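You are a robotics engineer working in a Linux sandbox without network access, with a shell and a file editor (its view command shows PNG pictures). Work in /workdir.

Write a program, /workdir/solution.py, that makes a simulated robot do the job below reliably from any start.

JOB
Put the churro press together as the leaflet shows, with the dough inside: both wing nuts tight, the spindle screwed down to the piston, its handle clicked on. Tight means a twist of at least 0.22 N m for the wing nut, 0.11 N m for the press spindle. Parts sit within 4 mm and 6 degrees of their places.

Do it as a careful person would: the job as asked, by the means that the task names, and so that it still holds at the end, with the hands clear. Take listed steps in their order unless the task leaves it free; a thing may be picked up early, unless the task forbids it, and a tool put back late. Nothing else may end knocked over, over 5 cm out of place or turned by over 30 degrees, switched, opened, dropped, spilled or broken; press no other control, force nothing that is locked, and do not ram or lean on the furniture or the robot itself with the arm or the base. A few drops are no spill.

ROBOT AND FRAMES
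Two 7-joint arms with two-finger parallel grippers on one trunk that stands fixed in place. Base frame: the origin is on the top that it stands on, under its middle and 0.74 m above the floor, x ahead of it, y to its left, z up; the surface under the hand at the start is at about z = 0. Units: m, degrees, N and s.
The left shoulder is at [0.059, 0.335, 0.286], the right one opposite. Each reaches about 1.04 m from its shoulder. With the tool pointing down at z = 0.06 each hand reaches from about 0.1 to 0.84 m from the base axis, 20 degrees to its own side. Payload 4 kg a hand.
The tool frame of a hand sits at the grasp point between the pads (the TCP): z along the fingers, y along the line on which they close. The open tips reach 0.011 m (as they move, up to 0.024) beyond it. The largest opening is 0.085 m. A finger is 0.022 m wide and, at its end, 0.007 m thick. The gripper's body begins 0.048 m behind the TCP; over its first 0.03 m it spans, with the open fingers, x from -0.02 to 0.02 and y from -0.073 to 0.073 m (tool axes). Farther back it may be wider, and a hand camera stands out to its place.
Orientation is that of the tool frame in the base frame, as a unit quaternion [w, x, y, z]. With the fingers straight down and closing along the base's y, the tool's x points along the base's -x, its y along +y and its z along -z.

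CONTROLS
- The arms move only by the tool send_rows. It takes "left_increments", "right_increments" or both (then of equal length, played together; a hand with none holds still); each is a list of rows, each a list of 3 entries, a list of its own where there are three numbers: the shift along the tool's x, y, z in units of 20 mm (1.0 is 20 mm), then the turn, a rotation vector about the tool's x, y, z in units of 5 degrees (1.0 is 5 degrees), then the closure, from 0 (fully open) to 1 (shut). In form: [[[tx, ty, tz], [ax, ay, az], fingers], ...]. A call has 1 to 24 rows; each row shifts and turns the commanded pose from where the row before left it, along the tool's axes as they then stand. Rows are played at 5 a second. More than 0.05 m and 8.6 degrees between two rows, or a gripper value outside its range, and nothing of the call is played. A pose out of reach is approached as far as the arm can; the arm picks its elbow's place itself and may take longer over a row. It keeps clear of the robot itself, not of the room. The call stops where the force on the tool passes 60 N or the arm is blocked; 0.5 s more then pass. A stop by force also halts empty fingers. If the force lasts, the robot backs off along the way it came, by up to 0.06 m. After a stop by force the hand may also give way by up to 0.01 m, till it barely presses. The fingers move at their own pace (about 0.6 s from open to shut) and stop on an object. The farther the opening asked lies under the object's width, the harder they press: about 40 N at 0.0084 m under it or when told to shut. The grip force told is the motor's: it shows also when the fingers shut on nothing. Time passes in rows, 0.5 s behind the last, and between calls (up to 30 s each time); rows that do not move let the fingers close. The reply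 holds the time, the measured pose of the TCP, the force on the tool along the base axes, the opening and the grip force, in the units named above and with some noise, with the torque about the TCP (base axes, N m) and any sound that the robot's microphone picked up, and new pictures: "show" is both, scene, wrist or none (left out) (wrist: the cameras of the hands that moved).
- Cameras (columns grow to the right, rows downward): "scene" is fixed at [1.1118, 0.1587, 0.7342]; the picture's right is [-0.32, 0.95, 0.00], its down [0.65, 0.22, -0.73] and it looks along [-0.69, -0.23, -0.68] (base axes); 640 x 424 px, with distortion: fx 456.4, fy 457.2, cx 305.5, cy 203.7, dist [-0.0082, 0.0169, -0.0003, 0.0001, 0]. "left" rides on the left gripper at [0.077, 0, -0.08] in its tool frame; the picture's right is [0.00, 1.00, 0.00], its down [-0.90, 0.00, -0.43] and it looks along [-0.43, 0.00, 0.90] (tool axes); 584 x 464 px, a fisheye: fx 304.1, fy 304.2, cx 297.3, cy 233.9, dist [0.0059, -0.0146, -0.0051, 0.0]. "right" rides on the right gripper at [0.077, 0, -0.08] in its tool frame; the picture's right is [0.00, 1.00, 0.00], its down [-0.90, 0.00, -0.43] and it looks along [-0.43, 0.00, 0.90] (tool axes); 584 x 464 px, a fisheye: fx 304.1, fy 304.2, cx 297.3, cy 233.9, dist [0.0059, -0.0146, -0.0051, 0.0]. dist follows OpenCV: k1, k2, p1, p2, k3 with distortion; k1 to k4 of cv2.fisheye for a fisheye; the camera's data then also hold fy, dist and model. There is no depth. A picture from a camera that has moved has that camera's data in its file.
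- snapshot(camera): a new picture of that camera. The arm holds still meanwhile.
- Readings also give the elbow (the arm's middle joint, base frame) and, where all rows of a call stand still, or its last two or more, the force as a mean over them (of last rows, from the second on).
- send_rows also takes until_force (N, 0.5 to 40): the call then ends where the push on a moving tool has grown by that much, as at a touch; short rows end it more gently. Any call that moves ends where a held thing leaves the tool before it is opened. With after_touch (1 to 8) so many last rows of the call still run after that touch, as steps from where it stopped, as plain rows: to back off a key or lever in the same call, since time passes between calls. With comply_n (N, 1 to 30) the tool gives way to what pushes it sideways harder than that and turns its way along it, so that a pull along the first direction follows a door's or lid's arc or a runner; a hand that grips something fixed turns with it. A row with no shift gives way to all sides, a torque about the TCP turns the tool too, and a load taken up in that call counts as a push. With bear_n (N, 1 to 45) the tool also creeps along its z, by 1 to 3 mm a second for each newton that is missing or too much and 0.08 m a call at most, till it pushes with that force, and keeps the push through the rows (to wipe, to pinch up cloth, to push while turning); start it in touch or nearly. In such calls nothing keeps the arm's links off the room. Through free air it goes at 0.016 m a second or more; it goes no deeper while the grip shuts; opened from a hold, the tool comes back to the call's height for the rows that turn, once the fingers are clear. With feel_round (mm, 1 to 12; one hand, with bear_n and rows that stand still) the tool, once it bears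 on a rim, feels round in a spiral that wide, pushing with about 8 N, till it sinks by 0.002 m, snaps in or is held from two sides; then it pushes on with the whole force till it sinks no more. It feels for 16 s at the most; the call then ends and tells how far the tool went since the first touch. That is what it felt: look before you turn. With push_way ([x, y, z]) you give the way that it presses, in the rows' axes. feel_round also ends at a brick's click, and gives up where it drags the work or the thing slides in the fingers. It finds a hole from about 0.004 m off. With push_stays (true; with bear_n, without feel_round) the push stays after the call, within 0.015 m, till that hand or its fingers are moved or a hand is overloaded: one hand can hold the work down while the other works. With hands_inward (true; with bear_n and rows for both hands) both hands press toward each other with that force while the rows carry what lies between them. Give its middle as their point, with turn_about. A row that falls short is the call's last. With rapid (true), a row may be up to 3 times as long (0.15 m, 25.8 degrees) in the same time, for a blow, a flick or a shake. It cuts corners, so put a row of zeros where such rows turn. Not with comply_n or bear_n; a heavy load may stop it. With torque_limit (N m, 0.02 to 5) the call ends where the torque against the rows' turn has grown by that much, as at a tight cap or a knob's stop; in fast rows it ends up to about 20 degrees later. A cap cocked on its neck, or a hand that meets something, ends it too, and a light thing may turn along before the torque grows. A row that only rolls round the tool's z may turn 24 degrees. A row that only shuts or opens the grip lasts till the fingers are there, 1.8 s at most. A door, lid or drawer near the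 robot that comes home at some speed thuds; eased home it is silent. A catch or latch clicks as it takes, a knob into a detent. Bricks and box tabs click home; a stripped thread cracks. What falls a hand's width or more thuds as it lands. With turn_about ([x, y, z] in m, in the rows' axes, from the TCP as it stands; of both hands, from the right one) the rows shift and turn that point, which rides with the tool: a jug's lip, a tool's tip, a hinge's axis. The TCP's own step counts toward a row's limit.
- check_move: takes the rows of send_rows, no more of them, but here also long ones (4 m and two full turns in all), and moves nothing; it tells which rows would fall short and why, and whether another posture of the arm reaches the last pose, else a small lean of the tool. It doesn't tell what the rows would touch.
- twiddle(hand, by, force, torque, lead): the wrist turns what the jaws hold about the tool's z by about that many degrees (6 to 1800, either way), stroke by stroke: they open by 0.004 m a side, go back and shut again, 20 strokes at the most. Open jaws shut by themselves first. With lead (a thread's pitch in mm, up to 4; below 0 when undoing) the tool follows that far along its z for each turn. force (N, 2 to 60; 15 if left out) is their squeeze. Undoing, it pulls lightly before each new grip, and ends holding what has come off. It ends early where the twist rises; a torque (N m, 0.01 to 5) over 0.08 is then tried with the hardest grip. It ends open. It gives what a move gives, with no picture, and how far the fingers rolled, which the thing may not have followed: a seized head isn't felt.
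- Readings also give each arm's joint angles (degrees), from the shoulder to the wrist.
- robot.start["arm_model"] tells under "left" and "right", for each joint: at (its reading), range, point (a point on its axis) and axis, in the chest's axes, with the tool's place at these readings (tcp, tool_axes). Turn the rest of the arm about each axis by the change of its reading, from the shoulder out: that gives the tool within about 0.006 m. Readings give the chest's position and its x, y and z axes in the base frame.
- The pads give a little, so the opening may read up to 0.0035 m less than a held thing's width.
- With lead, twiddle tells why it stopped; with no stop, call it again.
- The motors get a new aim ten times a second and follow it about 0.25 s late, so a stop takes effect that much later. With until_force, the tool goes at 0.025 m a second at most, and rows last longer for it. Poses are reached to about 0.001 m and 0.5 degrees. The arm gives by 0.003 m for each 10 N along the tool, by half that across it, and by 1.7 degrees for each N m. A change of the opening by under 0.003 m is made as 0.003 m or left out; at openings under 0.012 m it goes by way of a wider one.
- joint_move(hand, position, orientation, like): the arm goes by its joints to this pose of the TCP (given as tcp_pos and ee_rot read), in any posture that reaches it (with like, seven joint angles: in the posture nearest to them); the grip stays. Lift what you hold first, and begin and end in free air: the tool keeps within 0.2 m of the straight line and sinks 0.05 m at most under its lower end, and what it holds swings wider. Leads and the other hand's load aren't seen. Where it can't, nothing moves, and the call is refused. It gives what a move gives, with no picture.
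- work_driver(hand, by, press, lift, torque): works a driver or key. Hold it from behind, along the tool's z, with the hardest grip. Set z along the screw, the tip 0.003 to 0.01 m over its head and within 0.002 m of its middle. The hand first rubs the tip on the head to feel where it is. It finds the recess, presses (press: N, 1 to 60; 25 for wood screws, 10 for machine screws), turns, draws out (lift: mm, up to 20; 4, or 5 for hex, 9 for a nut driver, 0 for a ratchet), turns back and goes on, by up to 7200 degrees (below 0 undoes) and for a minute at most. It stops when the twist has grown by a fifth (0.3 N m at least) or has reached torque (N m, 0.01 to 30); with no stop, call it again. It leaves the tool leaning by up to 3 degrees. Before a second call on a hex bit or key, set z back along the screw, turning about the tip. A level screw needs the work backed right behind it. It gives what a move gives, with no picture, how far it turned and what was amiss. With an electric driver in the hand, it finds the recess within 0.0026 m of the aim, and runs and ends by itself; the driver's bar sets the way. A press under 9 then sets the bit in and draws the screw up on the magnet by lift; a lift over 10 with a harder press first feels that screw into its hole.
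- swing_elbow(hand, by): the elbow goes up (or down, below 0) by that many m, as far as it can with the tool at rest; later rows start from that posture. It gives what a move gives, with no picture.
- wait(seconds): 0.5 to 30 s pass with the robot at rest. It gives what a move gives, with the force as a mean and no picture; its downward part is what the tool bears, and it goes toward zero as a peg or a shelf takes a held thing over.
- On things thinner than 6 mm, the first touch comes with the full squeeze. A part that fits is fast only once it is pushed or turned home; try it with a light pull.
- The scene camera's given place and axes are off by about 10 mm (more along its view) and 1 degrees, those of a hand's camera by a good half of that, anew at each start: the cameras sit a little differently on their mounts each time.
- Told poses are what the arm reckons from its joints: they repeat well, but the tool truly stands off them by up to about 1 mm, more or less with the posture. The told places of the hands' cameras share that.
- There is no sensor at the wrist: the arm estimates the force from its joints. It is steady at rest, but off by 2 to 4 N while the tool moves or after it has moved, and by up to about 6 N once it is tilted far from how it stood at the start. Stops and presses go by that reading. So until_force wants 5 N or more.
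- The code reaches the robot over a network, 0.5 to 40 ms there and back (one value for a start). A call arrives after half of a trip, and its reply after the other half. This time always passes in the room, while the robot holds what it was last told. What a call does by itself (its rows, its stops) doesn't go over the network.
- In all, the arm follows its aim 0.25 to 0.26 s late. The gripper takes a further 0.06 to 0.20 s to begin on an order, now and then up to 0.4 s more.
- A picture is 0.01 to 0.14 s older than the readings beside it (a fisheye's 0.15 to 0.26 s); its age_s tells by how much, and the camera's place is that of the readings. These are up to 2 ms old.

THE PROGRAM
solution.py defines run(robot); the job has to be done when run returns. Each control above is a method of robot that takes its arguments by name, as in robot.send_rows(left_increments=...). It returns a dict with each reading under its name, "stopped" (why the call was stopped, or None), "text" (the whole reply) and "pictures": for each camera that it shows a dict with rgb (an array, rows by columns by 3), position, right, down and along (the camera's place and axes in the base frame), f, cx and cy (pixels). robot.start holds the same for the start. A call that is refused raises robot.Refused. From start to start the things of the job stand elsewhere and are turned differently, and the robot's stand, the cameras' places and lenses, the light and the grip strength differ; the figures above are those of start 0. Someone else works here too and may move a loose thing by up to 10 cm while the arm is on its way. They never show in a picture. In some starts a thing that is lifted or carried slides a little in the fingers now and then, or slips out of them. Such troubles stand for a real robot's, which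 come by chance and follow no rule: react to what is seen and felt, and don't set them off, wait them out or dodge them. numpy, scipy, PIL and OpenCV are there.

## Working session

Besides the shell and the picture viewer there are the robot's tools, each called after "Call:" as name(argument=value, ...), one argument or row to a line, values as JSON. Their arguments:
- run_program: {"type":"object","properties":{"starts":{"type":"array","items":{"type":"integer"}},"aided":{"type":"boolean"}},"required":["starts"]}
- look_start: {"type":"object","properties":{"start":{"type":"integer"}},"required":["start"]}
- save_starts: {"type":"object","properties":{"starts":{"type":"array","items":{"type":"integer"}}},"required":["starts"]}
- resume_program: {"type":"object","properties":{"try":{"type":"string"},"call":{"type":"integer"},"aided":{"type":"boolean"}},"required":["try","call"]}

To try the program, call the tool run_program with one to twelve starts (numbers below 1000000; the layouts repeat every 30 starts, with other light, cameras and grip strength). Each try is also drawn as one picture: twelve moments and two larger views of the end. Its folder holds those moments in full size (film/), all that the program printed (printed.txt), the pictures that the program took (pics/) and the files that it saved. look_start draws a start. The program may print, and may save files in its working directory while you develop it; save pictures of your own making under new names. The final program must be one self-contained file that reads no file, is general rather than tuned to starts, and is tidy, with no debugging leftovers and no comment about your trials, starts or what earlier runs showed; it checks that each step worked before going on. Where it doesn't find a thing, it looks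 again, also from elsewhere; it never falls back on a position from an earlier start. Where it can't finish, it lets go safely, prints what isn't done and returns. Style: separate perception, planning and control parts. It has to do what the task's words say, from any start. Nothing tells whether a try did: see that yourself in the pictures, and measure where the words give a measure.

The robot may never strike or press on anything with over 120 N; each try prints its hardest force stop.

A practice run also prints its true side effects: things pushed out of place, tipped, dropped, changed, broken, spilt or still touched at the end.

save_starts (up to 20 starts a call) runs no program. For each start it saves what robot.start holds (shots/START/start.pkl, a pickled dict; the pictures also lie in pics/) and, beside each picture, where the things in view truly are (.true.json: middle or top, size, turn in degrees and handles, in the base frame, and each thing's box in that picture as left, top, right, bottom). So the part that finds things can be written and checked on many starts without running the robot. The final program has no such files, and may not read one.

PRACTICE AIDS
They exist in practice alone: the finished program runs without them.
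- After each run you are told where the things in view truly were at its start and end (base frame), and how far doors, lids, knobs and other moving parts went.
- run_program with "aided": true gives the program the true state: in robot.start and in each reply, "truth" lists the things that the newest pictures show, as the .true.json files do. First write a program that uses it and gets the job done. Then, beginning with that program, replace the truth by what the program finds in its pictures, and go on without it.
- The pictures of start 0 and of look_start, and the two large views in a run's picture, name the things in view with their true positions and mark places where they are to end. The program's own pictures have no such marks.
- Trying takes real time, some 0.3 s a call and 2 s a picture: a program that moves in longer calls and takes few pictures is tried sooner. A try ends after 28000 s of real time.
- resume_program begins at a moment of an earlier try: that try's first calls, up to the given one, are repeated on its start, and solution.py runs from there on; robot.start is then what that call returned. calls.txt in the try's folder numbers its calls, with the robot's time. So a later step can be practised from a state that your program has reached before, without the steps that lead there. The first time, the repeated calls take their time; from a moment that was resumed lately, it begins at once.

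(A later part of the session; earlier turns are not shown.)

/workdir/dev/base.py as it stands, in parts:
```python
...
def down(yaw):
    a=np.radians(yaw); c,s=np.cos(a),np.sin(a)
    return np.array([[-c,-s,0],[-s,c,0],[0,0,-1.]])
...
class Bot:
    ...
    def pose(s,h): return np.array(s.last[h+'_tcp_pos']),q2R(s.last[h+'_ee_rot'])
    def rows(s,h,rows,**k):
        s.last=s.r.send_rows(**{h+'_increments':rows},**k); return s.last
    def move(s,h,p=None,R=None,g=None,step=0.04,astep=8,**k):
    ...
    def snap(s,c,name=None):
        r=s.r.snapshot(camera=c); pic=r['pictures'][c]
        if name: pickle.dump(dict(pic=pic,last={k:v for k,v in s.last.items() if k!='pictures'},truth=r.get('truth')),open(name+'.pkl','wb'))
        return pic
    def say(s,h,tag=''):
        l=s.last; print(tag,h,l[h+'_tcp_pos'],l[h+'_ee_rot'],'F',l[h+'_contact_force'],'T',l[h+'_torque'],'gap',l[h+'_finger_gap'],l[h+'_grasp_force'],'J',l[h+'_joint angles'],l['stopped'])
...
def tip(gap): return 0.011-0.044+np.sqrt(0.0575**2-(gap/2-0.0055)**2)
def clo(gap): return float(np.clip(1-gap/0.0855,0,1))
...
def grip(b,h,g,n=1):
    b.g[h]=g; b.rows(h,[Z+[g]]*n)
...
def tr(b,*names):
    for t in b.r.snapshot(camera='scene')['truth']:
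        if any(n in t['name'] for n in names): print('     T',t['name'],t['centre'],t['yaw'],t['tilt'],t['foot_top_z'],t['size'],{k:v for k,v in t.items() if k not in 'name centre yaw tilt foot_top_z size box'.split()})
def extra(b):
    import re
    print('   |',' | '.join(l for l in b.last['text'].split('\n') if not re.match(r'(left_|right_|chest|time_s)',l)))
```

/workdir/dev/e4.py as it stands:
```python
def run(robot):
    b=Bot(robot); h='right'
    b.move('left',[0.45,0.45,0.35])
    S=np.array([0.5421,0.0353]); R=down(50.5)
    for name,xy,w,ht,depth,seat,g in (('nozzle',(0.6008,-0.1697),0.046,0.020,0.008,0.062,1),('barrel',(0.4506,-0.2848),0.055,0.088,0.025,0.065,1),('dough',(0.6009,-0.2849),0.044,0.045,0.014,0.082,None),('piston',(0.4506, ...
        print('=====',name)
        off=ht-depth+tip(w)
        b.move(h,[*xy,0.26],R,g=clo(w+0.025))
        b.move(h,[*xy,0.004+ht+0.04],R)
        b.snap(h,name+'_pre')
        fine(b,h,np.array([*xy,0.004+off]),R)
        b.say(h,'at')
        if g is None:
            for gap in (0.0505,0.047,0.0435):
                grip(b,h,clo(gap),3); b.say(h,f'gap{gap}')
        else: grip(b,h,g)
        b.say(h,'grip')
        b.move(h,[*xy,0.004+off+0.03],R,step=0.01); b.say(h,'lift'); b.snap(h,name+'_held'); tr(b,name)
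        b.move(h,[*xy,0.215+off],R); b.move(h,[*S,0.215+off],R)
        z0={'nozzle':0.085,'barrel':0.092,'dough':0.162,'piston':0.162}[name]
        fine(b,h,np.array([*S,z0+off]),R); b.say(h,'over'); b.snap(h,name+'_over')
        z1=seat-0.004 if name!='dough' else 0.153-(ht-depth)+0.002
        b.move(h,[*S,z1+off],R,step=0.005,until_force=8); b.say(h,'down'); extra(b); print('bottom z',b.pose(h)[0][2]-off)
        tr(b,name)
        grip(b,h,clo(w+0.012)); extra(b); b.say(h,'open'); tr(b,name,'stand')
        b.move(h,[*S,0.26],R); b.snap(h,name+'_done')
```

```bash
cd /workdir; cut -c1-190 runs/007_start3/printed.txt | head -80
```

```text
===== nozzle
   fine [-0.8   0.5   0.53] [-0.15  0.05  0.09]
   fine [0.3  0.2  0.03] [-0.1  -0.05  0.09]
   fine [ 0.    0.4  -0.07] [ 0.31 -0.11 -0.43]
at right [0.6008, -0.1693, 0.0377] [0.002, -0.43, 0.903, -0.002] F [-0.4, 0.9, 0.0] T [-0.19, 0.28, 0.13] gap 0.0713 0.0 J [-15.1, 84.2, -90.1, 78.7, 84.7, 91.2, 167.3] None
grip right [0.6009, -0.1694, 0.0377] [0.001, -0.429, 0.903, -0.002] F [0.7, 1.1, -0.1] T [-0.22, 0.38, 0.08] gap 0.0455 37.7 J [-15.2, 84.2, -90.1, 78.5, 84.6, 91.2, 167.4] None
lift right [0.6007, -0.1705, 0.0677] [0.0, -0.425, 0.905, -0.001] F [-0.6, 0.1, -2.8] T [0.0, 0.13, -0.04] gap 0.0455 38.2 J [-15.0, 81.9, -91.9, 77.5, 82.6, 93.6, 167.4] None
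     T star nozzle [0.6, -0.171, 0.044] 90.0 0 [0.034, 0.054] [0.055, 0.055, 0.02] {}
   fine [ 0.8  -0.6  -0.07] [-0.2   0.16  0.34]
   fine [-0.7   0.2   0.63] [ 0.36  0.04 -0.32]
   fine [ 0.5  -0.6  -0.07] [-0.42 -0.45  0.19]
over right [0.5426, 0.0347, 0.1187] [0.002, -0.425, 0.905, 0.005] F [0.3, -0.6, -3.2] T [0.14, 0.14, 0.16] gap 0.0455 37.5 J [10.1, 77.0, -91.0, 64.3, 78.5, 96.0, 155.1] None
stopped stopped in row 6 (right hand): the force on the tool changed by as much as was asked; the commanded pose now lies on the row's line, as far along as the tool got
down right [0.5424, 0.0355, 0.0971] [0.001, -0.428, 0.904, -0.002] F [1.1, 0.0, -3.0] T [-0.02, 0.24, 0.15] gap 0.0455 37.5 J [10.4, 78.2, -89.1, 65.1, 79.2, 94.2, 155.0] stopped in row 6 (r
   | right joints allow a turn about the tool's z of: [360.0, -20.0] | stopped in row 6 (right hand): the force on the tool changed by as much as was asked; the commanded pose now lies on th
bottom z 0.0633277442494834
     T star nozzle [0.542, 0.035, 0.073] 90.0 0 [0.063, 0.083] [0.055, 0.055, 0.02] {}
   | right joints allow a turn about the tool's z of: [360.0, -20.0]
open right [0.5424, 0.0356, 0.0973] [0.001, -0.428, 0.904, -0.002] F [1.0, -0.1, -1.1] T [-0.01, 0.23, 0.15] gap 0.0581 0.1 J [10.4, 78.2, -89.1, 65.1, 79.2, 94.2, 155.0] None
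     T churro press stand [0.541, 0.035, 0.103] 96.0 0 [0.0, 0.205] [0.17, 0.14, 0.205] {}
     T star nozzle [0.542, 0.035, 0.073] 90.0 0 [0.063, 0.083] [0.055, 0.055, 0.02] {}
===== barrel
   fine [ 0.2  -0.7  -1.02] [ 0.05 -0.1  -0.07]
   fine [0.2  0.   0.48] [ 0.05 -0.1  -0.07]
   fine [ 0.2  -0.1   0.48] [ 0.05 -0.1  -0.07]
at right [0.4508, -0.2849, 0.0876] [0.001, -0.427, 0.904, 0.0] F [0.9, 0.7, -0.4] T [0.04, 0.28, 0.28] gap 0.0801 0.2 J [-37.8, 77.4, -96.8, 112.8, 75.8, 91.2, 154.5] None
grip right [0.4508, -0.2849, 0.0875] [-0.001, -0.427, 0.904, -0.001] F [1.1, 0.6, -1.1] T [-0.04, 0.05, 0.23] gap 0.0 29.8 J [-37.5, 77.3, -96.6, 112.6, 75.7, 91.4, 154.5] None
lift right [0.4501, -0.2848, 0.1176] [-0.001, -0.426, 0.905, -0.002] F [0.4, -0.6, -1.3] T [0.14, 0.29, 0.14] gap 0.0 30.5 J [-37.8, 74.1, -99.1, 110.9, 71.9, 92.8, 155.7] None
     T press barrel [0.531, -0.267, 0.048] 90.0 0 [0.004, 0.092] [0.055, 0.055, 0.088] {}
   fine [ 1.   -0.1   0.28] [ 0.15 -0.05 -0.07]
   fine [-0.1  -0.1  -0.22] [ 0.05 -0.1  -0.07]
over right [0.542, 0.0352, 0.1749] [0.001, -0.427, 0.904, 0.0] F [-0.5, -0.4, -1.2] T [0.15, 0.1, 0.21] gap 0.0 30.3 J [11.7, 70.1, -87.4, 59.4, 71.5, 97.8, 158.6] None
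down right [0.5418, 0.0356, 0.1442] [0.001, -0.427, 0.904, 0.0] F [0.8, -0.9, -0.5] T [0.18, 0.05, 0.46] gap 0.0 30.0 J [11.0, 72.1, -85.9, 62.1, 72.3, 94.7, 157.3] None
   | right joints allow a turn about the tool's z of: [360.0, -20.0]
bottom z 0.06107514705902706
     T press barrel [0.531, -0.267, 0.048] 90.0 0 [0.004, 0.092] [0.055, 0.055, 0.088] {}
   | right joints allow a turn about the tool's z of: [360.0, -20.0]
open right [0.5416, 0.0355, 0.1439] [0.001, -0.427, 0.904, 0.0] F [0.6, -1.0, -0.5] T [0.19, 0.02, 0.47] gap 0.0669 0.1 J [11.0, 72.1, -85.8, 62.2, 72.3, 94.6, 157.3] None
     T churro press stand [0.541, 0.035, 0.103] 96.0 0 [0.0, 0.205] [0.17, 0.14, 0.205] {}
     T press barrel [0.531, -0.267, 0.048] 90.0 0 [0.004, 0.092] [0.055, 0.055, 0.088] {}
===== dough
   fine [1.6  0.5  5.62] [-0.51  0.01  0.19]
   fine [1.1  1.5  5.42] [-0.98 -0.08 -0.32]
   fine [1.5  1.   5.72] [-0.57 -0.4  -0.07]
at right [0.6024, -0.2839, 0.0628] [0.001, -0.427, 0.904, 0.006] F [3.9, 2.6, 25.5] T [0.77, 1.47, 0.08] gap 0.0695 7.2 J [-27.9, 88.0, -100.6, 82.2, 88.9, 100.4, 176.0] None
gap0.0505 right [0.601, -0.28, 0.0667] [0.0, -0.425, 0.905, 0.01] F [-0.7, 7.6, 32.2] T [0.77, 1.54, -0.21] gap 0.0537 10.1 J [-27.7, 87.7, -100.9, 82.0, 88.2, 100.5, 175.6] None
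gap0.047 right [0.6012, -0.2796, 0.0676] [-0.001, -0.423, 0.906, 0.008] F [0.3, 8.1, 34.6] T [0.6, 1.54, -0.28] gap 0.0493 9.9 J [-27.5, 87.6, -100.9, 81.8, 88.2, 100.7, 175.2] None
gap0.0435 right [0.6008, -0.2797, 0.0688] [0.002, -0.425, 0.905, 0.009] F [1.2, 8.7, 36.1] T [0.91, 1.58, -0.38] gap 0.0455 8.9 J [-27.7, 87.5, -101.0, 82.2, 88.2, 100.5, 175.3] None
grip right [0.6008, -0.2797, 0.0688] [0.002, -0.425, 0.905, 0.009] F [1.2, 8.7, 36.1] T [0.91, 1.58, -0.38] gap 0.0455 8.9 J [-27.7, 87.5, -101.0, 82.2, 88.2, 100.5, 175.3] None
lift right [0.6, -0.2881, 0.0728] [-0.001, -0.427, 0.904, -0.009] F [0.5, 5.2, 13.0] T [0.22, 0.73, -0.26] gap 0.044 2.9 J [-28.0, 85.5, -98.9, 82.9, 87.4, 100.0, 175.2] None
     T churro dough plug [0.599, -0.285, 0.027] 90.0 0 [0.004, 0.049] [0.044, 0.044, 0.045] {}
   fine [ 0.    0.2  -0.78] [ 0.2  -0.16  0.19]
   fine [ 0.3   0.4  -0.58] [-0.1   0.21 -0.17]
   fine [ 0.1  -1.2   0.82] [-0.1   0.21 -0.07]
over right [0.5422, 0.0341, 0.2159] [-0.002, -0.427, 0.904, 0.0] F [-1.4, 1.2, -0.4] T [-0.11, 0.0, 0.01] gap 0.0431 0.1 J [13.3, 68.5, -91.6, 54.5, 72.9, 103.6, 160.5] None
down right [0.5421, 0.0352, 0.1766] [0.0, -0.425, 0.905, 0.001] F [1.9, -0.3, 0.3] T [0.02, 0.48, 0.22] gap 0.0431 0.1 J [11.8, 71.1, -89.9, 59.1, 73.5, 99.4, 158.1] None
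   | right joints allow a turn about the tool's z of: [360.0, -10.0]
bottom z 0.12351824258431836
     T churro dough plug [0.599, -0.285, 0.027] 90.0 0 [0.004, 0.049] [0.044, 0.044, 0.045] {}
   | right joints allow a turn about the tool's z of: [360.0, -10.0]
open right [0.542, 0.0353, 0.1765] [0.0, -0.425, 0.905, 0.001] F [1.8, -0.4, 0.2] T [0.04, 0.46, 0.21] gap 0.0561 0.1 J [11.8, 71.1, -89.9, 59.1, 73.5, 99.4, 158.1] None
     T churro press stand [0.541, 0.035, 0.103] 96.0 0 [0.0, 0.205] [0.17, 0.14, 0.205] {}
     T churro dough plug [0.599, -0.285, 0.027] 90.0 0 [0.004, 0.049] [0.044, 0.044, 0.045] {}
===== piston
   fine [ 0.4  -0.3   0.21] [-0.21 -0.1  -0.32]
   fine [ 0.2  -0.2   0.41] [ 0.35 -0.21  0.19]
   fine [-0.6   0.   -0.69] [-0.21 -0.1   0.19]
at right [0.45, -0.1698, 0.0597] [0.0, -0.425, 0.905, 0.002] F [-0.1, -1.0, -0.1] T [0.22, 0.04, 0.32] gap 0.0431 0.0 J [-20.5, 78.8, -91.7, 108.6, 78.8, 87.8, 142.3] None
grip right [0.4502, -0.1696, 0.0597] [-0.003, -0.425, 0.905, 0.0] F [-0.1, -0.6, -0.1] T [0.05, 0.02, 0.21] gap 0.0176 37.8 J [-20.2, 78.7, -91.5, 108.2, 78.5, 88.1, 142.4] None
lift right [0.4506, -0.1697, 0.0906] [-0.002, -0.429, 0.903, 0.0] F [-0.5, -1.1, -2.0] T [0.11, -0.16, 0.04] gap 0.0176 37.3 J [-20.4, 76.0, -94.4, 106.9, 75.2, 90.2, 143.8] None
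     T press piston [0.45, -0.17, 0.059] 91.0 0 [0.035, 0.083] [0.046, 0.046, 0.048] {}
   fine [0.7  0.   0.31] [-0.01 -0.26 -0.07]
   fine [-0.3   0.2   0.21] [0.11 0.31 0.45]
   fine [-0.3   0.2   0.21] [ 0.11  0.31 -0.07]
over right [0.5418, 0.0355, 0.2186] [-0.002, -0.427, 0.904, -0.002] F [0.8, -0.5, -1.5] T [0.12, 0.2, 0.24] gap 0.0176 37.9 J [13.7, 67.6, -89.9, 53.8, 71.6, 103.3, 160.9] None
down right [0.5421, 0.035, 0.179] [0.001, -0.427, 0.904, 0.0] F [-1.3, -0.3, 0.4] T [0.18, -0.25, 0.24] gap 0.0176 38.4 J [11.9, 70.8, -89.9, 59.0, 73.4, 99.5, 158.3] None
   | right joints allow a turn about the tool's z of: [360.0, -10.0]
bottom z 0.12260662059087302
     T press piston [0.542, 0.035, 0.147] 91.0 0 [0.123, 0.171] [0.046, 0.046, 0.048] {}
   | right joints allow a turn about the tool's z of: [360.0, -10.0]
```

View /workdir/runs/007_start3/film.png

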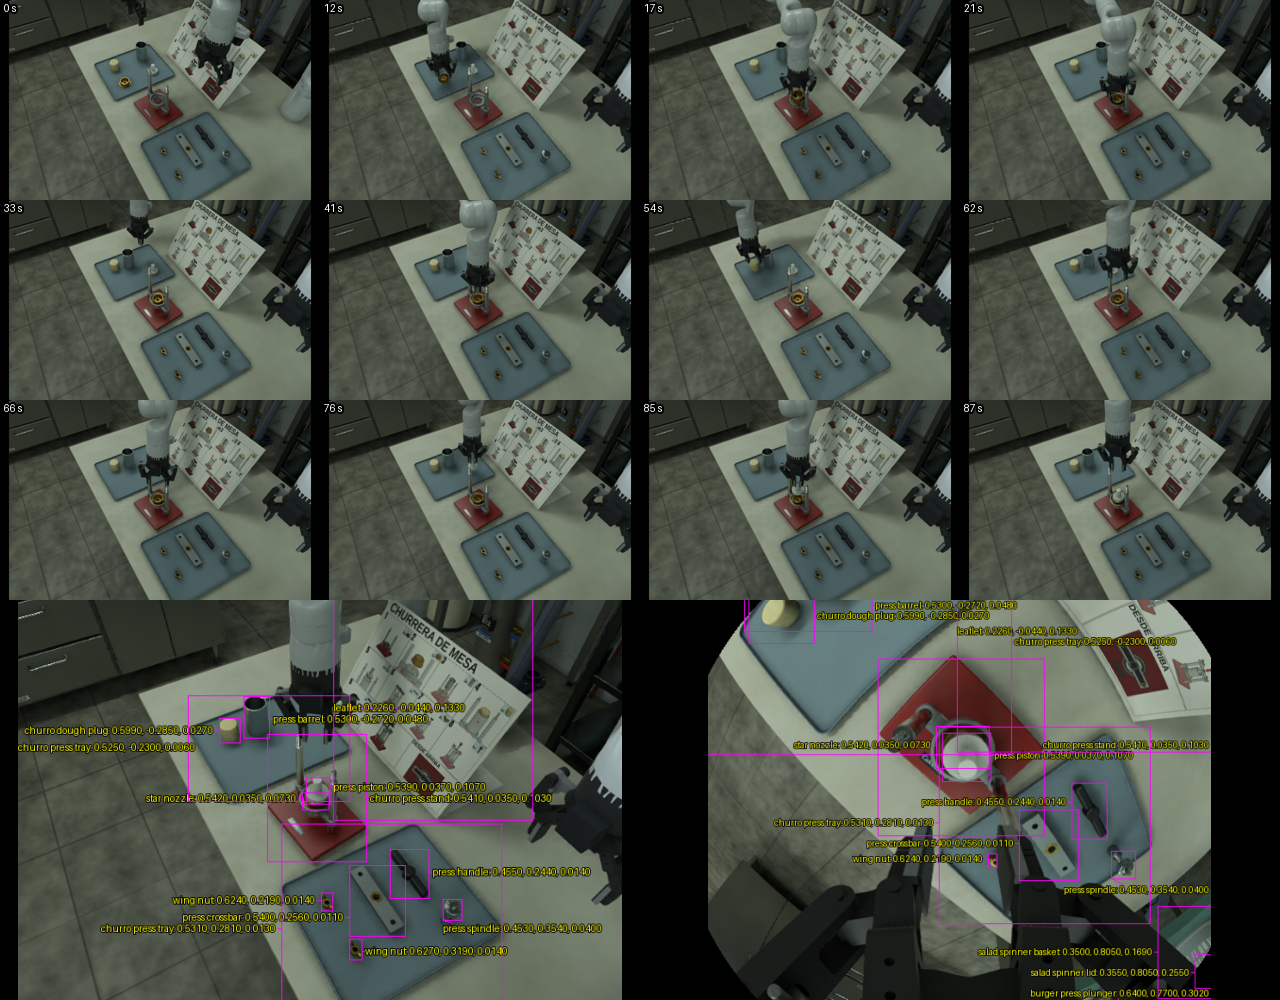

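```bash
cd /workdir; cat > dev/show.py <<'E'
import sys,pickle,cv2,numpy as np
def show(files,out='/workdir/pics/t.png',cols=3,crop=None,scale=1):
    ims=[]
    for f in files:
        im=pickle.load(open(f,'rb'))['pic']['rgb'] if f.endswith('pkl') else cv2.imread(f)[...,::-1]
        if im.shape[0]==464:
            if crop: im=im[crop[1]:crop[3],crop[0]:crop[2]]
            im=im[::-1,::-1]
        else: im=cv2.resize(im,(584,464))
        im=cv2.resize(im,None,fx=scale,fy=scale,interpolation=cv2.INTER_CUBIC)
        im=(255*(im/255.)**0.75).astype(np.uint8)
        cv2.putText(im,f.split('/')[-1][:-4],(5,18),0,0.6,(255,255,0),1); ims.append(im)
    while len(ims)%cols: ims.append(ims[0]*0)
    cv2.imwrite(out,np.vstack([np.hstack(ims[i:i+cols]) for i in range(0,len(ims),cols)])[...,::-1])
if __name__=='__main__':
    a=sys.argv[1:]; k={}
    if a[0]=='-c': k=dict(crop=(167,170,427,400),scale=2); a=a[1:]
    show(a,**k)
E
cd runs/007_start3; python3 ../../dev/show.py nozzle_{pre,held,over,done}.pkl barrel_{pre,held}.pkl
```

```text
(no output)
```

View /workdir/pics/t.png

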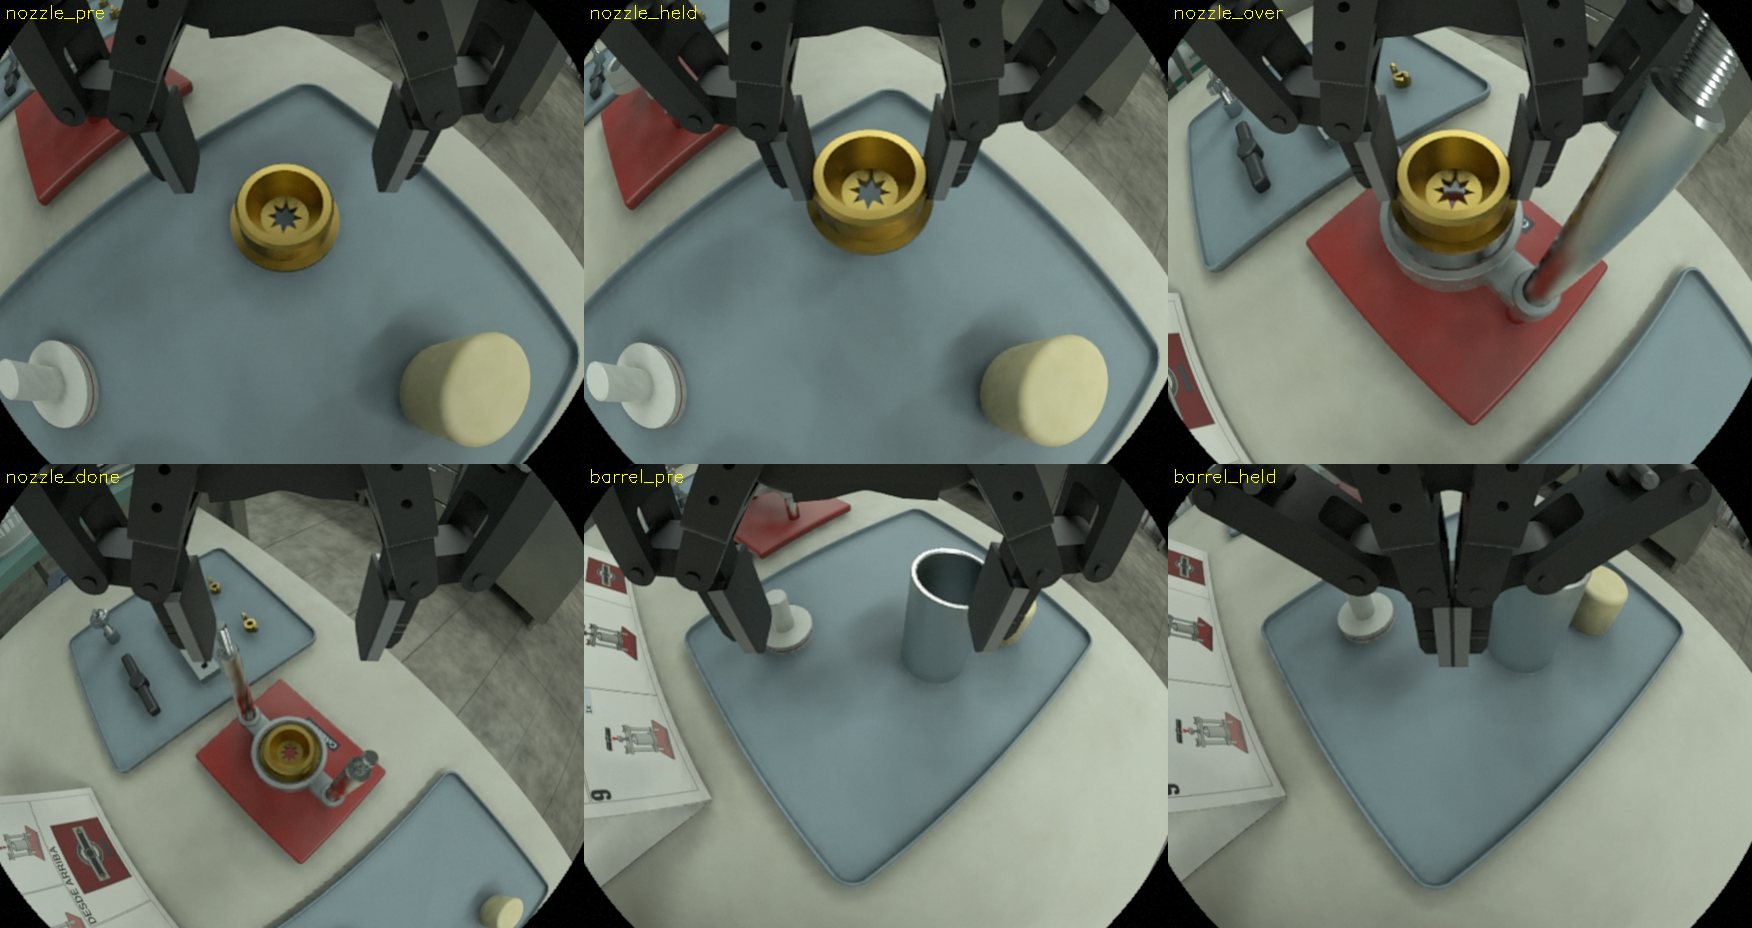

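```bash
cd /workdir; python3 - <<'E'
s=open('dev/e4.py').read()
s=s.replace("""        b.snap(h,name+'_pre')
""","""        b.snap(h,name+'_pre')
        c=np.array([t for t in robot.snapshot(camera='scene')['truth']+robot.snapshot(camera=h)['truth'] if name in t['name']][0]['centre'][:2])+[0.0007,0.0002]
        if np.linalg.norm(c-xy)>0.002:
            xy=c; print('moved',c); b.move(h,[*xy,0.004+ht+0.04],R)
""")
open('dev/e4.py','w').write(s)
E
cat dev/base.py dev/e4.py > solution.py
```

```text
(no output)
```

Call:
run_program(
  starts=[3],
  aided=true,
)

```text
start 3: the program ran to its end; ended at 92 s after 98 calls; force stops 0; side effects: none; picture: runs/008_start3/film.png
truly, at the start (base frame, m): churro press stand middle [0.541, 0.035, 0.103], turned 96.0 degrees; star nozzle middle [0.6, -0.17, 0.014], turned 90.0 degrees; press barrel middle [0.45, -0.285, 0.048], turned 90.0 degrees; churro dough plug middle [0.6, -0.285, 0.027], turned 90.0 degrees; press piston middle [0.45, -0.17, 0.028], turned 90.0 degrees; press crossbar middle [0.54, 0.256, 0.011], turned 88.0 degrees; wing nut middle [0.624, 0.219, 0.014], turned 88.0 degrees; wing nut middle [0.627, 0.319, 0.014], turned 88.0 degrees; press spindle middle [0.453, 0.354, 0.04], turned 88.0 degrees; press handle middle [0.455, 0.244, 0.014], turned 88.0 degrees; churro press tray middle [0.525, -0.23, 0.006], turned 90.0 degrees; churro press tray middle [0.531, 0.281, 0.013], turned 88.0 degrees; leaflet middle [0.226, -0.044, 0.133], turned 90.0 degrees
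truly, at the end (base frame, m): churro press stand middle [0.541, 0.035, 0.103], turned 96.0 degrees; star nozzle middle [0.542, 0.035, 0.073], turned 90.0 degrees; press barrel middle [0.542, 0.035, 0.111], turned 90.0 degrees; churro dough plug middle [0.597, -0.284, 0.027], turned 86.0 degrees; press piston middle [0.542, 0.035, 0.107], turned 99.0 degrees; press crossbar middle [0.54, 0.256, 0.011], turned 88.0 degrees; wing nut middle [0.624, 0.219, 0.014], turned 88.0 degrees; wing nut middle [0.627, 0.319, 0.014], turned 88.0 degrees; press spindle middle [0.453, 0.354, 0.04], turned 88.0 degrees; press handle middle [0.455, 0.244, 0.014], turned 88.0 degrees; churro press tray middle [0.531, 0.281, 0.013], turned 88.0 degrees; leaflet middle [0.226, -0.044, 0.133], turned 90.0 degrees; churro press tray middle [0.525, -0.23, 0.006], turned 90.0 degrees; burger press plunger middle [0.64, 0.77, 0.302], slid to -0.0 (shut 0.0, open 0.085); salad spinner lid middle [0.355, 0.805, 0.255], turned to -0.0 degrees (shut 0.0, open 105.0); salad spinner basket middle [0.35, 0.805, 0.169], turned to -0.0 degrees (shut 0.0, open 360.0)
truly, parts that move: burger press plunger slides from 0 (shut) to 85 (open) mm: -0 at the start, -0 to -0 on the way, -0 at the end; salad spinner basket turns from 0 (shut) to 360 (open) degrees: -0 at the start, -0 to -0 on the way, -0 at the end; salad spinner lid turns from 0 (shut) to 105 (open) degrees: -0 at the start, -0 to -0 on the way, -0 at the end

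   | right joints allow a turn about the tool's z of: [360.0, -10.0]
bottom z 0.12411824258431835
     T churro dough plug [0.597, -0.284, 0.027] 86.0 0 [0.004, 0.049] [0.044, 0.044, 0.045] {}
   | right joints allow a turn about the tool's z of: [360.0, -10.0]
open right [0.543, 0.0357, 0.176] [0.002, -0.427, 0.904, -0.001] F [0.8, -0.7, 0.1] T [0.11, 0.14, 0.31] gap 0.0561 0.0 J [12.0, 71.0, -89.5, 59.0, 73.5, 99.2, 158.3] None
     T churro press stand [0.541, 0.035, 0.103] 96.0 0 [0.0, 0.205] [0.17, 0.14, 0.205] {}
     T churro dough plug [0.597, -0.284, 0.027] 86.0 0 [0.004, 0.049] [0.044, 0.044, 0.045] {}
===== piston
   fine [-1.    0.5  -0.19] [-0.05  0.1  -0.07]
   fine [ 0.6  -0.7   0.31] [-0.05  0.1  -0.07]
   fine [0.1  1.1  0.11] [-0.05  0.1  -0.07]
at right [0.4507, -0.1687, 0.0605] [-0.001, -0.427, 0.904, 0.0] F [0.1, -0.3, -1.5] T [0.17, -0.02, 0.35] gap 0.0431 0.0 J [-20.1, 78.7, -91.6, 108.2, 78.7, 88.1, 142.4] None
grip right [0.4504, -0.1694, 0.0604] [0.002, -0.427, 0.904, 0.002] F [-0.2, 0.2, -1.0] T [0.12, 0.2, 0.16] gap 0.0176 37.4 J [-20.5, 78.7, -91.7, 108.7, 78.8, 87.7, 142.4] None
lift right [0.4513, -0.1693, 0.0906] [-0.003, -0.426, 0.905, -0.001] F [0.5, -0.6, -1.2] T [0.1, -0.02, -0.1] gap 0.0176 37.8 J [-20.2, 76.1, -94.4, 106.7, 75.3, 90.4, 143.5] None
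     T press piston [0.451, -0.17, 0.058] 90.0 0 [0.034, 0.082] [0.046, 0.046, 0.048] {}
   fine [-0.8  -0.1  -0.29] [-0.26  0.01 -0.07]
   fine [1.   0.2  0.71] [ 0.31 -0.11 -0.07]
   fine [-0.6  -0.2  -0.09] [-0.26  0.01  0.45]
over right [0.5415, 0.0351, 0.2183] [-0.001, -0.423, 0.906, 0.002] F [-0.6, -0.2, -1.5] T [0.11, 0.15, 0.14] gap 0.0176 36.9 J [13.2, 68.2, -91.3, 54.4, 72.4, 103.4, 159.9] None
down right [0.5427, 0.0346, 0.179] [-0.001, -0.427, 0.904, 0.002] F [0.2, -1.4, -1.6] T [0.27, 0.02, 0.15] gap 0.0176 37.2 J [11.9, 70.8, -89.6, 58.6, 73.0, 99.5, 158.7] None
   | right joints allow a turn about the tool's z of: [360.0, -10.0]
bottom z 0.12260662059087302
     T press piston [0.542, 0.035, 0.146] 90.0 0 [0.122, 0.17] [0.046, 0.046, 0.048] {}
   | right joints allow a turn about the tool's z of: [360.0, -10.0]
open right [0.5425, 0.0353, 0.1788] [0.002, -0.427, 0.904, -0.002] F [0.0, -1.6, -0.9] T [0.3, -0.05, 0.17] gap 0.0304 0.2 J [12.0, 70.6, -89.4, 58.9, 73.2, 99.3, 158.3] None
     T churro press stand [0.541, 0.035, 0.103] 96.0 0 [0.0, 0.205] [0.17, 0.14, 0.205] {}
     T press piston [0.542, 0.035, 0.107] 99.0 0 [0.083, 0.131] [0.046, 0.046, 0.048] {}
```

```bash
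cd /workdir; cut -c1-170 runs/008_start3/printed.txt | sed -n 23,72p; cat runs/008_start3/calls.txt | tr '\n' ';'
```

```text
   fine [-0.6   0.4  -0.12] [-0.31 -0.15 -0.07]
at right [0.4891, -0.3264, 0.087] [0.0, -0.427, 0.904, 0.003] F [0.7, -0.6, 0.1] T [0.19, 0.19, 0.28] gap 0.0801 0.0 J [-41.6, 79.6, -97.3, 105.7, 77.7, 93.8, 165.4] None
grip right [0.4891, -0.3267, 0.0869] [0.0, -0.427, 0.904, 0.004] F [0.8, -1.0, 0.2] T [0.21, 0.13, 0.26] gap 0.0548 37.7 J [-41.7, 79.6, -97.3, 105.7, 77.7, 93.8, 165.5] 
lift right [0.49, -0.3267, 0.1169] [-0.001, -0.428, 0.904, -0.002] F [0.9, -0.3, -2.5] T [0.01, -0.06, 0.06] gap 0.0548 37.9 J [-41.2, 76.8, -99.6, 104.1, 74.9, 96.1, 165
     T press barrel [0.49, -0.326, 0.078] 90.0 1 [0.034, 0.123] [0.055, 0.055, 0.088] {}
   fine [-1.5   1.2   0.18] [-0.35  0.21 -0.32]
   fine [-0.4  -0.6   0.18] [0.21 0.1  0.19]
   fine [ 0.2   0.2  -0.52] [ 0.09 -0.46 -0.32]
over right [0.5423, 0.0355, 0.1746] [0.004, -0.429, 0.903, 0.001] F [-0.2, 0.2, -2.4] T [0.06, 0.02, -0.07] gap 0.0548 37.6 J [11.6, 70.3, -88.0, 59.7, 72.1, 97.8, 158.5]
stopped stopped in row 7 (right hand): the force on the tool changed by as much as was asked; the commanded pose now lies on the row's line, as far along as the tool got
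down right [0.5425, 0.0348, 0.1499] [0.0, -0.426, 0.905, 0.002] F [0.3, -0.5, -0.9] T [0.18, 0.24, 0.44] gap 0.0548 37.2 J [11.0, 71.9, -86.5, 61.4, 72.3, 95.5, 157.6] st
   | right joints allow a turn about the tool's z of: [360.0, -20.0] | stopped in row 7 (right hand): the force on the tool changed by as much as was asked; the commanded
bottom z 0.06677514705902707
     T press barrel [0.542, 0.035, 0.111] 90.0 0 [0.067, 0.155] [0.055, 0.055, 0.088] {}
   | right joints allow a turn about the tool's z of: [360.0, -20.0]
open right [0.5424, 0.0349, 0.1498] [-0.001, -0.426, 0.905, 0.002] F [0.4, -0.2, -1.3] T [0.16, 0.2, 0.44] gap 0.0671 0.1 J [11.1, 71.9, -86.5, 61.4, 72.3, 95.5, 157.6] N
     T churro press stand [0.541, 0.035, 0.103] 96.0 0 [0.0, 0.205] [0.17, 0.14, 0.205] {}
     T press barrel [0.542, 0.035, 0.111] 90.0 0 [0.067, 0.155] [0.055, 0.055, 0.088] {}
===== dough
   fine [-0.5   0.4   0.82] [ 0.31 -0.11 -0.07]
   fine [ 0.3  -0.2  -0.28] [-0.26  0.01 -0.07]
   fine [ 0.   -0.2  -0.08] [-0.2   0.16  0.19]
at right [0.6009, -0.2851, 0.057] [-0.002, -0.425, 0.905, 0.001] F [-0.6, -0.1, 0.0] T [0.06, 0.05, 0.24] gap 0.07 0.1 J [-28.1, 87.7, -99.1, 82.8, 88.6, 99.4, 175.3] Non
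gap0.0505 right [0.6015, -0.2844, 0.0568] [-0.001, -0.423, 0.906, 0.0] F [-0.8, 0.0, 0.0] T [0.09, 0.15, 0.3] gap 0.0499 0.0 J [-27.9, 87.6, -99.0, 82.6, 88.7, 99.3, 175.
gap0.047 right [0.6015, -0.2844, 0.0568] [-0.001, -0.423, 0.906, 0.0] F [-0.8, 0.0, 0.0] T [0.08, 0.15, 0.29] gap 0.0473 0.1 J [-27.9, 87.6, -99.0, 82.6, 88.7, 99.3, 175.
gap0.0435 right [0.6015, -0.2845, 0.0569] [-0.001, -0.423, 0.906, 0.0] F [-0.8, -0.1, 0.3] T [0.1, 0.14, 0.29] gap 0.0431 0.7 J [-27.9, 87.6, -99.0, 82.6, 88.7, 99.3, 175
grip right [0.6015, -0.2845, 0.0569] [-0.001, -0.423, 0.906, 0.0] F [-0.8, -0.1, 0.3] T [0.1, 0.14, 0.29] gap 0.0431 0.7 J [-27.9, 87.6, -99.0, 82.6, 88.7, 99.3, 175.1] N
lift right [0.5995, -0.2844, 0.0875] [0.0, -0.428, 0.904, 0.001] F [0.8, -0.4, -0.8] T [0.33, 0.33, -0.01] gap 0.0429 0.2 J [-26.5, 89.3, -107.4, 81.9, 91.6, 107.3, 175.4
     T churro dough plug [0.597, -0.284, 0.027] 86.0 0 [0.004, 0.049] [0.044, 0.044, 0.045] {}
   fine [ 0.5  -0.4   0.12] [ 0.2  -0.16 -0.07]
   fine [ 0.8  -0.7   0.22] [-0.26  0.01  0.09]
   fine [-1.    0.2   0.42] [-0.26  0.01  0.09]
over right [0.5411, 0.0355, 0.2155] [-0.001, -0.426, 0.905, 0.002] F [1.0, -1.3, -0.1] T [0.36, -0.01, 0.05] gap 0.0431 0.0 J [13.2, 68.4, -91.4, 54.8, 72.6, 103.2, 160.1
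down right [0.5431, 0.0359, 0.1772] [0.001, -0.426, 0.905, -0.001] F [0.6, -0.9, 2.2] T [0.0, 0.16, 0.4] gap 0.0431 0.1 J [12.0, 70.9, -89.5, 58.9, 73.4, 99.3, 158.3] Non
   | right joints allow a turn about the tool's z of: [360.0, -10.0]
bottom z 0.12411824258431835
     T churro dough plug [0.597, -0.284, 0.027] 86.0 0 [0.004, 0.049] [0.044, 0.044, 0.045] {}
   | right joints allow a turn about the tool's z of: [360.0, -10.0]
open right [0.543, 0.0357, 0.176] [0.002, -0.427, 0.904, -0.001] F [0.8, -0.7, 0.1] T [0.11, 0.14, 0.31] gap 0.0561 0.0 J [12.0, 71.0, -89.5, 59.0, 73.5, 99.2, 158.3] Non
     T churro press stand [0.541, 0.035, 0.103] 96.0 0 [0.0, 0.205] [0.17, 0.14, 0.205] {}
     T churro dough plug [0.597, -0.284, 0.027] 86.0 0 [0.004, 0.049] [0.044, 0.044, 0.045] {}
===== piston
   fine [-1.    0.5  -0.19] [-0.05  0.1  -0.07]
   fine [ 0.6  -0.7   0.31] [-0.05  0.1  -0.07]
   fine [0.1  1.1  0.11] [-0.05  0.1  -0.07]
at right [0.4507, -0.1687, 0.0605] [-0.001, -0.427, 0.904, 0.0] F [0.1, -0.3, -1.5] T [0.17, -0.02, 0.35] gap 0.0431 0.0 J [-20.1, 78.7, -91.6, 108.2, 78.7, 88.1, 142.4] 
grip right [0.4504, -0.1694, 0.0604] [0.002, -0.427, 0.904, 0.002] F [-0.2, 0.2, -1.0] T [0.12, 0.2, 0.16] gap 0.0176 37.4 J [-20.5, 78.7, -91.7, 108.7, 78.8, 87.7, 142.4
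lift right [0.4513, -0.1693, 0.0906] [-0.003, -0.426, 0.905, -0.001] F [0.5, -0.6, -1.2] T [0.1, -0.02, -0.1] gap 0.0176 37.8 J [-20.2, 76.1, -94.4, 106.7, 75.3, 90.4, 14
     T press piston [0.451, -0.17, 0.058] 90.0 0 [0.034, 0.082] [0.046, 0.046, 0.048] {}
   fine [-0.8  -0.1  -0.29] [-0.26  0.01 -0.07]
1 3.1 s send_rows;2 6.2 s send_rows;3 8.5 s send_rows;4 8.5 s snapshot;5 8.5 s snapshot;6 8.5 s snapshot;7 9.3 s send_rows;8 10.9 s send_rows;9 12.4 s send_rows;10 12.4 s snapshot;11 12.4 s snapshot;12 14.7 s send_rows;13 17.2 s send_rows;14 19.2 s send_rows;15 20.0 s send_rows;16 20.7 s send_rows;17 20.7 s snapshot;18 22.4 s send_rows;19 22.4 s snapshot;20 23.8 s send_rows;21 23.8 s snapshot;22 26.1 s send_rows;23 26.1 s snapshot;24 29.2 s send_rows;25 31.3 s send_rows;26 31.3 s snapshot;27 31.3 s snapshot;28 31.3 s snapshot;29 32.4 s send_rows;30 33.3 s send_rows;31 34.1 s send_rows;32 34.8 s send_rows;33 36.2 s send_rows;34 37.5 s send_rows;35 37.5 s snapshot;36 37.6 s snapshot;37 39.9 s send_rows;38 43.2 s send_rows;39 45.3 s send_rows;40 46.0 s send_rows;41 46.8 s send_rows;42 46.8 s snapshot;43 49.0 s send_rows;44 49.0 s snapshot;45 49.9 s send_rows;46 50.0 s snapshot;47 51.8 s send_rows;48 51.9 s snapshot;49 55.0 s send_rows;50 56.6 s send_rows;51 56.6 s snapshot;52 56.6 s snapshot;53 56.6 s snapshot;54 57.4 s send_rows;55 58.1 s send_rows;56 58.8 s send_rows;57 60.3 s send_rows;58 61.4 s send_rows;59 62.6 s send_rows;60 63.9 s send_rows;61 63.9 s snapshot;62 63.9 s snapshot;63 65.3 s send_rows;64 67.6 s send_rows;65 68.5 s send_rows;66 69.2 s send_rows;67 70.0 s send_rows;68 70.0 s snapshot;69 72.1 s send_rows;70 72.1 s snapshot;71 73.0 s send_rows;72 73.0 s snapshot;73 74.2 s send_rows;74 74.2 s snapshot;75 76.1 s send_rows;76 77.6 s send_rows;77 77.6 s snapshot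;78 77.6 s snapshot;79 77.6 s snapshot;80 78.4 s send_rows;81 79.1 s send_rows;82 79.8 s send_rows;83 80.9 s send_rows;84 82.0 s send_rows;85 82.1 s snapshot;86 82.1 s snapshot;87 83.8 s send_rows;88 85.5 s send_rows;89 86.4 s send_rows;90 87.1 s send_rows;91 87.8 s send_rows;92 87.9 s snapshot;93 90.0 s send_rows;94 90.0 s snapshot;95 90.9 s send_rows;96 91.0 s snapshot;97 92.1 s send_rows;98 92.1 s snapshot;
```

```bash
cd /workdir; cat > dev/e5.py <<'E'
def run(robot):
    b=Bot(robot); h='right'
    S=np.array([0.5421,0.0353]); R=down(50.5); xy=(0.6009,-0.2849)
    for gap in (0.0403,0.037,0.034,0.031):
        grip(b,h,clo(gap),3); b.say(h,f'gap{gap}'); extra(b)
        if b.last['right_grasp_force']>3.0: break
    b.snap(h,'dough_grip')
    b.move(h,[*xy,0.09],R,step=0.01); b.say(h,'lift'); b.snap(h,'dough_held'); tr(b,'dough')
    b.move(h,[*xy,0.27],R); b.move(h,[*S,0.27],R); b.move(h,[*S,0.216],R); tr(b,'dough'); b.snap(h,'dough_over')
    b.move(h,[*S,0.179],R,step=0.005,until_force=6); b.say(h,'down'); tr(b,'dough')
    grip(b,h,clo(0.056)); extra(b); tr(b,'dough','barrel')
    b.move(h,[*S,0.26],R); b.snap(h,'dough_done')
    p0=b.pose(h)[0]
    for i in range(4):
        b.last=robot.wait(seconds=0.5); print('wait',np.round((b.pose(h)[0]-p0)*1e3,1),b.last['right_ee_rot'])
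    for i in range(6):
        grip(b,h,b.g[h],2); print('zero',np.round((b.pose(h)[0]-p0)*1e3,1),b.last['right_ee_rot'])
    for d in (0.5,0.5,0.5,0.5,-2,5,-5,5,-5,20,-20,20,-20):
        b.rows(h,[[[0,0,d/20],[0,0,0],b.g[h]]]); q=b.pose(h)[0]; b.last=robot.wait(seconds=0.5); print('z',d,np.round((q-p0)*1e3,1),np.round((b.pose(h)[0]-p0)*1e3,1),b.last['right_ee_rot'])
    xy=(0.4506,-0.1698); off=0.048-0.016+tip(0.018)
    b.move(h,[*xy,0.26],R,g=clo(0.045)); b.move(h,[*xy,0.004+off],R); grip(b,h,1); b.say(h)
    b.move(h,[*xy,0.27],R); b.move(h,[*S,0.27],R); b.move(h,[*S,0.162+off],R); b.snap(h,'piston_over')
    b.move(h,[*S,0.12+off],R,step=0.005,until_force=6); b.say(h,'down'); tr(b,'dough','piston')
    grip(b,h,clo(0.035)); extra(b); tr(b,'dough','piston')
    b.move(h,[*S,0.26],R); b.snap(h,'piston_done')
    b.move(h,[0.45,-0.3,0.35],down(0))
E
cat dev/base.py dev/e5.py > solution.py
```

```text
(no output)
```

Call:
resume_program(
  try="runs/008_start3",
  call=59,
  aided=true,
)

```text
start 3: the program ran to its end; ended at 125 s after 66 calls; force stops 0; side effects: none; picture: runs/009_start3/film.png
truly, at the start (base frame, m): churro press stand middle [0.541, 0.035, 0.103], turned 96.0 degrees; star nozzle middle [0.6, -0.17, 0.014], turned 90.0 degrees; press barrel middle [0.45, -0.285, 0.048], turned 90.0 degrees; churro dough plug middle [0.6, -0.285, 0.027], turned 90.0 degrees; press piston middle [0.45, -0.17, 0.028], turned 90.0 degrees; press crossbar middle [0.54, 0.256, 0.011], turned 88.0 degrees; wing nut middle [0.624, 0.219, 0.014], turned 88.0 degrees; wing nut middle [0.627, 0.319, 0.014], turned 88.0 degrees; press spindle middle [0.453, 0.354, 0.04], turned 88.0 degrees; press handle middle [0.455, 0.244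, 0.014], turned 88.0 degrees; churro press tray middle [0.525, -0.23, 0.006], turned 90.0 degrees; churro press tray middle [0.531, 0.281, 0.013], turned 88.0 degrees; leaflet middle [0.226, -0.044, 0.133], turned 90.0 degrees
truly, at the end (base frame, m): churro press stand middle [0.541, 0.035, 0.103], turned 95.0 degrees; star nozzle middle [0.542, 0.035, 0.073], turned 90.0 degrees; press barrel middle [0.541, 0.035, 0.111], turned 89.0 degrees; churro dough plug middle [0.456, -0.044, 0.022], turned 0.0 degrees; press piston middle [0.542, 0.035, 0.107], turned 98.0 degrees; press crossbar middle [0.54, 0.256, 0.011], turned 88.0 degrees; wing nut middle [0.624, 0.219, 0.014], turned 88.0 degrees; wing nut middle [0.627, 0.319, 0.014], turned 88.0 degrees; press spindle middle [0.453, 0.354, 0.04], turned 88.0 degrees; press handle middle [0.455, 0.244, 0.014], turned 88.0 degrees; churro press tray middle [0.525, -0.23, 0.006], turned 90.0 degrees; burger press plunger middle [0.64, 0.77, 0.302], slid to -0.0 (shut 0.0, open 0.085); churro press tray middle [0.531, 0.281, 0.013], turned 88.0 degrees; leaflet middle [0.226, -0.044, 0.133], turned 90.0 degrees
truly, parts that move: burger press plunger slides from 0 (shut) to 85 (open) mm: -0 at the start, -0 to -0 on the way, -0 at the end; salad spinner basket turns from 0 (shut) to 360 (open) degrees: -0 at the start, -0 to -0 on the way, -0 at the end; salad spinner lid turns from 0 (shut) to 105 (open) degrees: -0 at the start, -0 to -0 on the way, -0 at the end
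}
   | right joints allow a turn about the tool's z of: [360.0, -10.0]
     T press barrel [0.542, 0.035, 0.111] 90.0 0 [0.067, 0.155] [0.055, 0.055, 0.088] {}
     T churro dough plug [0.456, -0.044, 0.022] 0.0 90 [-0.004, 0.048] [0.044, 0.044, 0.045] {}
wait [ 0.1 -0.2 -0.1] [-0.003, -0.427, 0.904, 0.001]
wait [ 0.1 -0.2 -0.2] [-0.003, -0.427, 0.904, 0.001]
wait [ 0.1 -0.2 -0.2] [-0.003, -0.427, 0.904, 0.001]
wait [ 0.1 -0.2 -0.2] [-0.003, -0.427, 0.904, 0.001]
zero [ 0.1 -0.2 -0.2] [-0.003, -0.427, 0.904, 0.001]
zero [ 0.1 -0.2 -0.2] [-0.003, -0.427, 0.904, 0.001]
zero [ 0.1 -0.2 -0.2] [-0.003, -0.427, 0.904, 0.001]
zero [ 0.1 -0.2 -0.2] [-0.003, -0.427, 0.904, 0.001]
zero [ 0.1 -0.2 -0.2] [-0.003, -0.427, 0.904, 0.001]
zero [ 0.1 -0.2 -0.2] [-0.003, -0.427, 0.904, 0.001]
z 0.5 [ 0.1 -0.2 -0.2] [ 0.1 -0.2 -0.2] [-0.003, -0.427, 0.904, 0.001]
z 0.5 [ 0.2 -0.5 -1.4] [ 0.2 -0.4 -1.3] [-0.003, -0.427, 0.904, 0.001]
z 0.5 [ 0.2 -0.4 -1.3] [ 0.2 -0.4 -1.3] [-0.003, -0.427, 0.904, 0.001]
z 0.5 [ 0.1 -0.1 -2.5] [ 0.   0.  -2.5] [-0.003, -0.427, 0.904, 0.002]
z -2 [-0.1  0.  -0.1] [ 0.  -0.1 -0.3] [-0.003, -0.427, 0.904, 0.002]
z 5 [ 0.  -0.1 -5.1] [-0.1 -0.1 -5.6] [-0.003, -0.427, 0.904, 0.002]
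z -5 [-0.1  0.   0.1] [ 0.  -0.1 -0.2] [-0.003, -0.427, 0.904, 0.002]
z 5 [-0.1 -0.4 -5.2] [ 0.  -0.4 -5.1] [-0.002, -0.427, 0.904, 0.002]
z -5 [ 0.2 -0.3 -0.2] [ 0.2 -0.4 -0.1] [-0.002, -0.427, 0.904, 0.002]
z 20 [  0.   -0.3 -20.8] [  0.1  -0.1 -19.9] [-0.002, -0.427, 0.904, 0.002]
z -20 [ 0.1 -0.5 -0.2] [ 0.1 -0.3  0.1] [-0.002, -0.427, 0.904, 0.002]
z 20 [ -0.1   0.  -20.4] [ -0.2  -0.1 -20.1] [-0.002, -0.427, 0.904, 0.002]
z -20 [ 0.2 -0.5 -0.3] [ 0.  -0.4 -0.5] [-0.002, -0.427, 0.904, 0.002]
 right [0.4509, -0.1698, 0.0602] [-0.002, -0.426, 0.905, 0.001] F [-1.0, -0.4, -0.3] T [-0.12, -0.02, 0.19] gap 0.0176 37.5 J [-20.3, 79.0, -91.9, 108.2, 78.8, 88.4, 142.5] None
down right [0.542, 0.0353, 0.176] [0.002, -0.425, 0.905, 0.001] F [0.7, 0.8, -0.1] T [0.01, 0.27, 0.28] gap 0.0176 37.8 J [11.6, 70.8, -89.3, 59.6, 73.1, 98.7, 157.9] None
     T churro dough plug [0.456, -0.044, 0.022] 0.0 90 [-0.004, 0.048] [0.044, 0.044, 0.045] {}
     T press piston [0.542, 0.035, 0.144] 90.0 0 [0.12, 0.168] [0.046, 0.046, 0.048] {}
   | right joints allow a turn about the tool's z of: [360.0, -10.0]
     T churro dough plug [0.456, -0.044, 0.022] 0.0 90 [-0.004, 0.048] [0.044, 0.044, 0.045] {}
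     T press piston [0.542, 0.035, 0.107] 98.0 0 [0.083, 0.131] [0.046, 0.046, 0.048] {}
```

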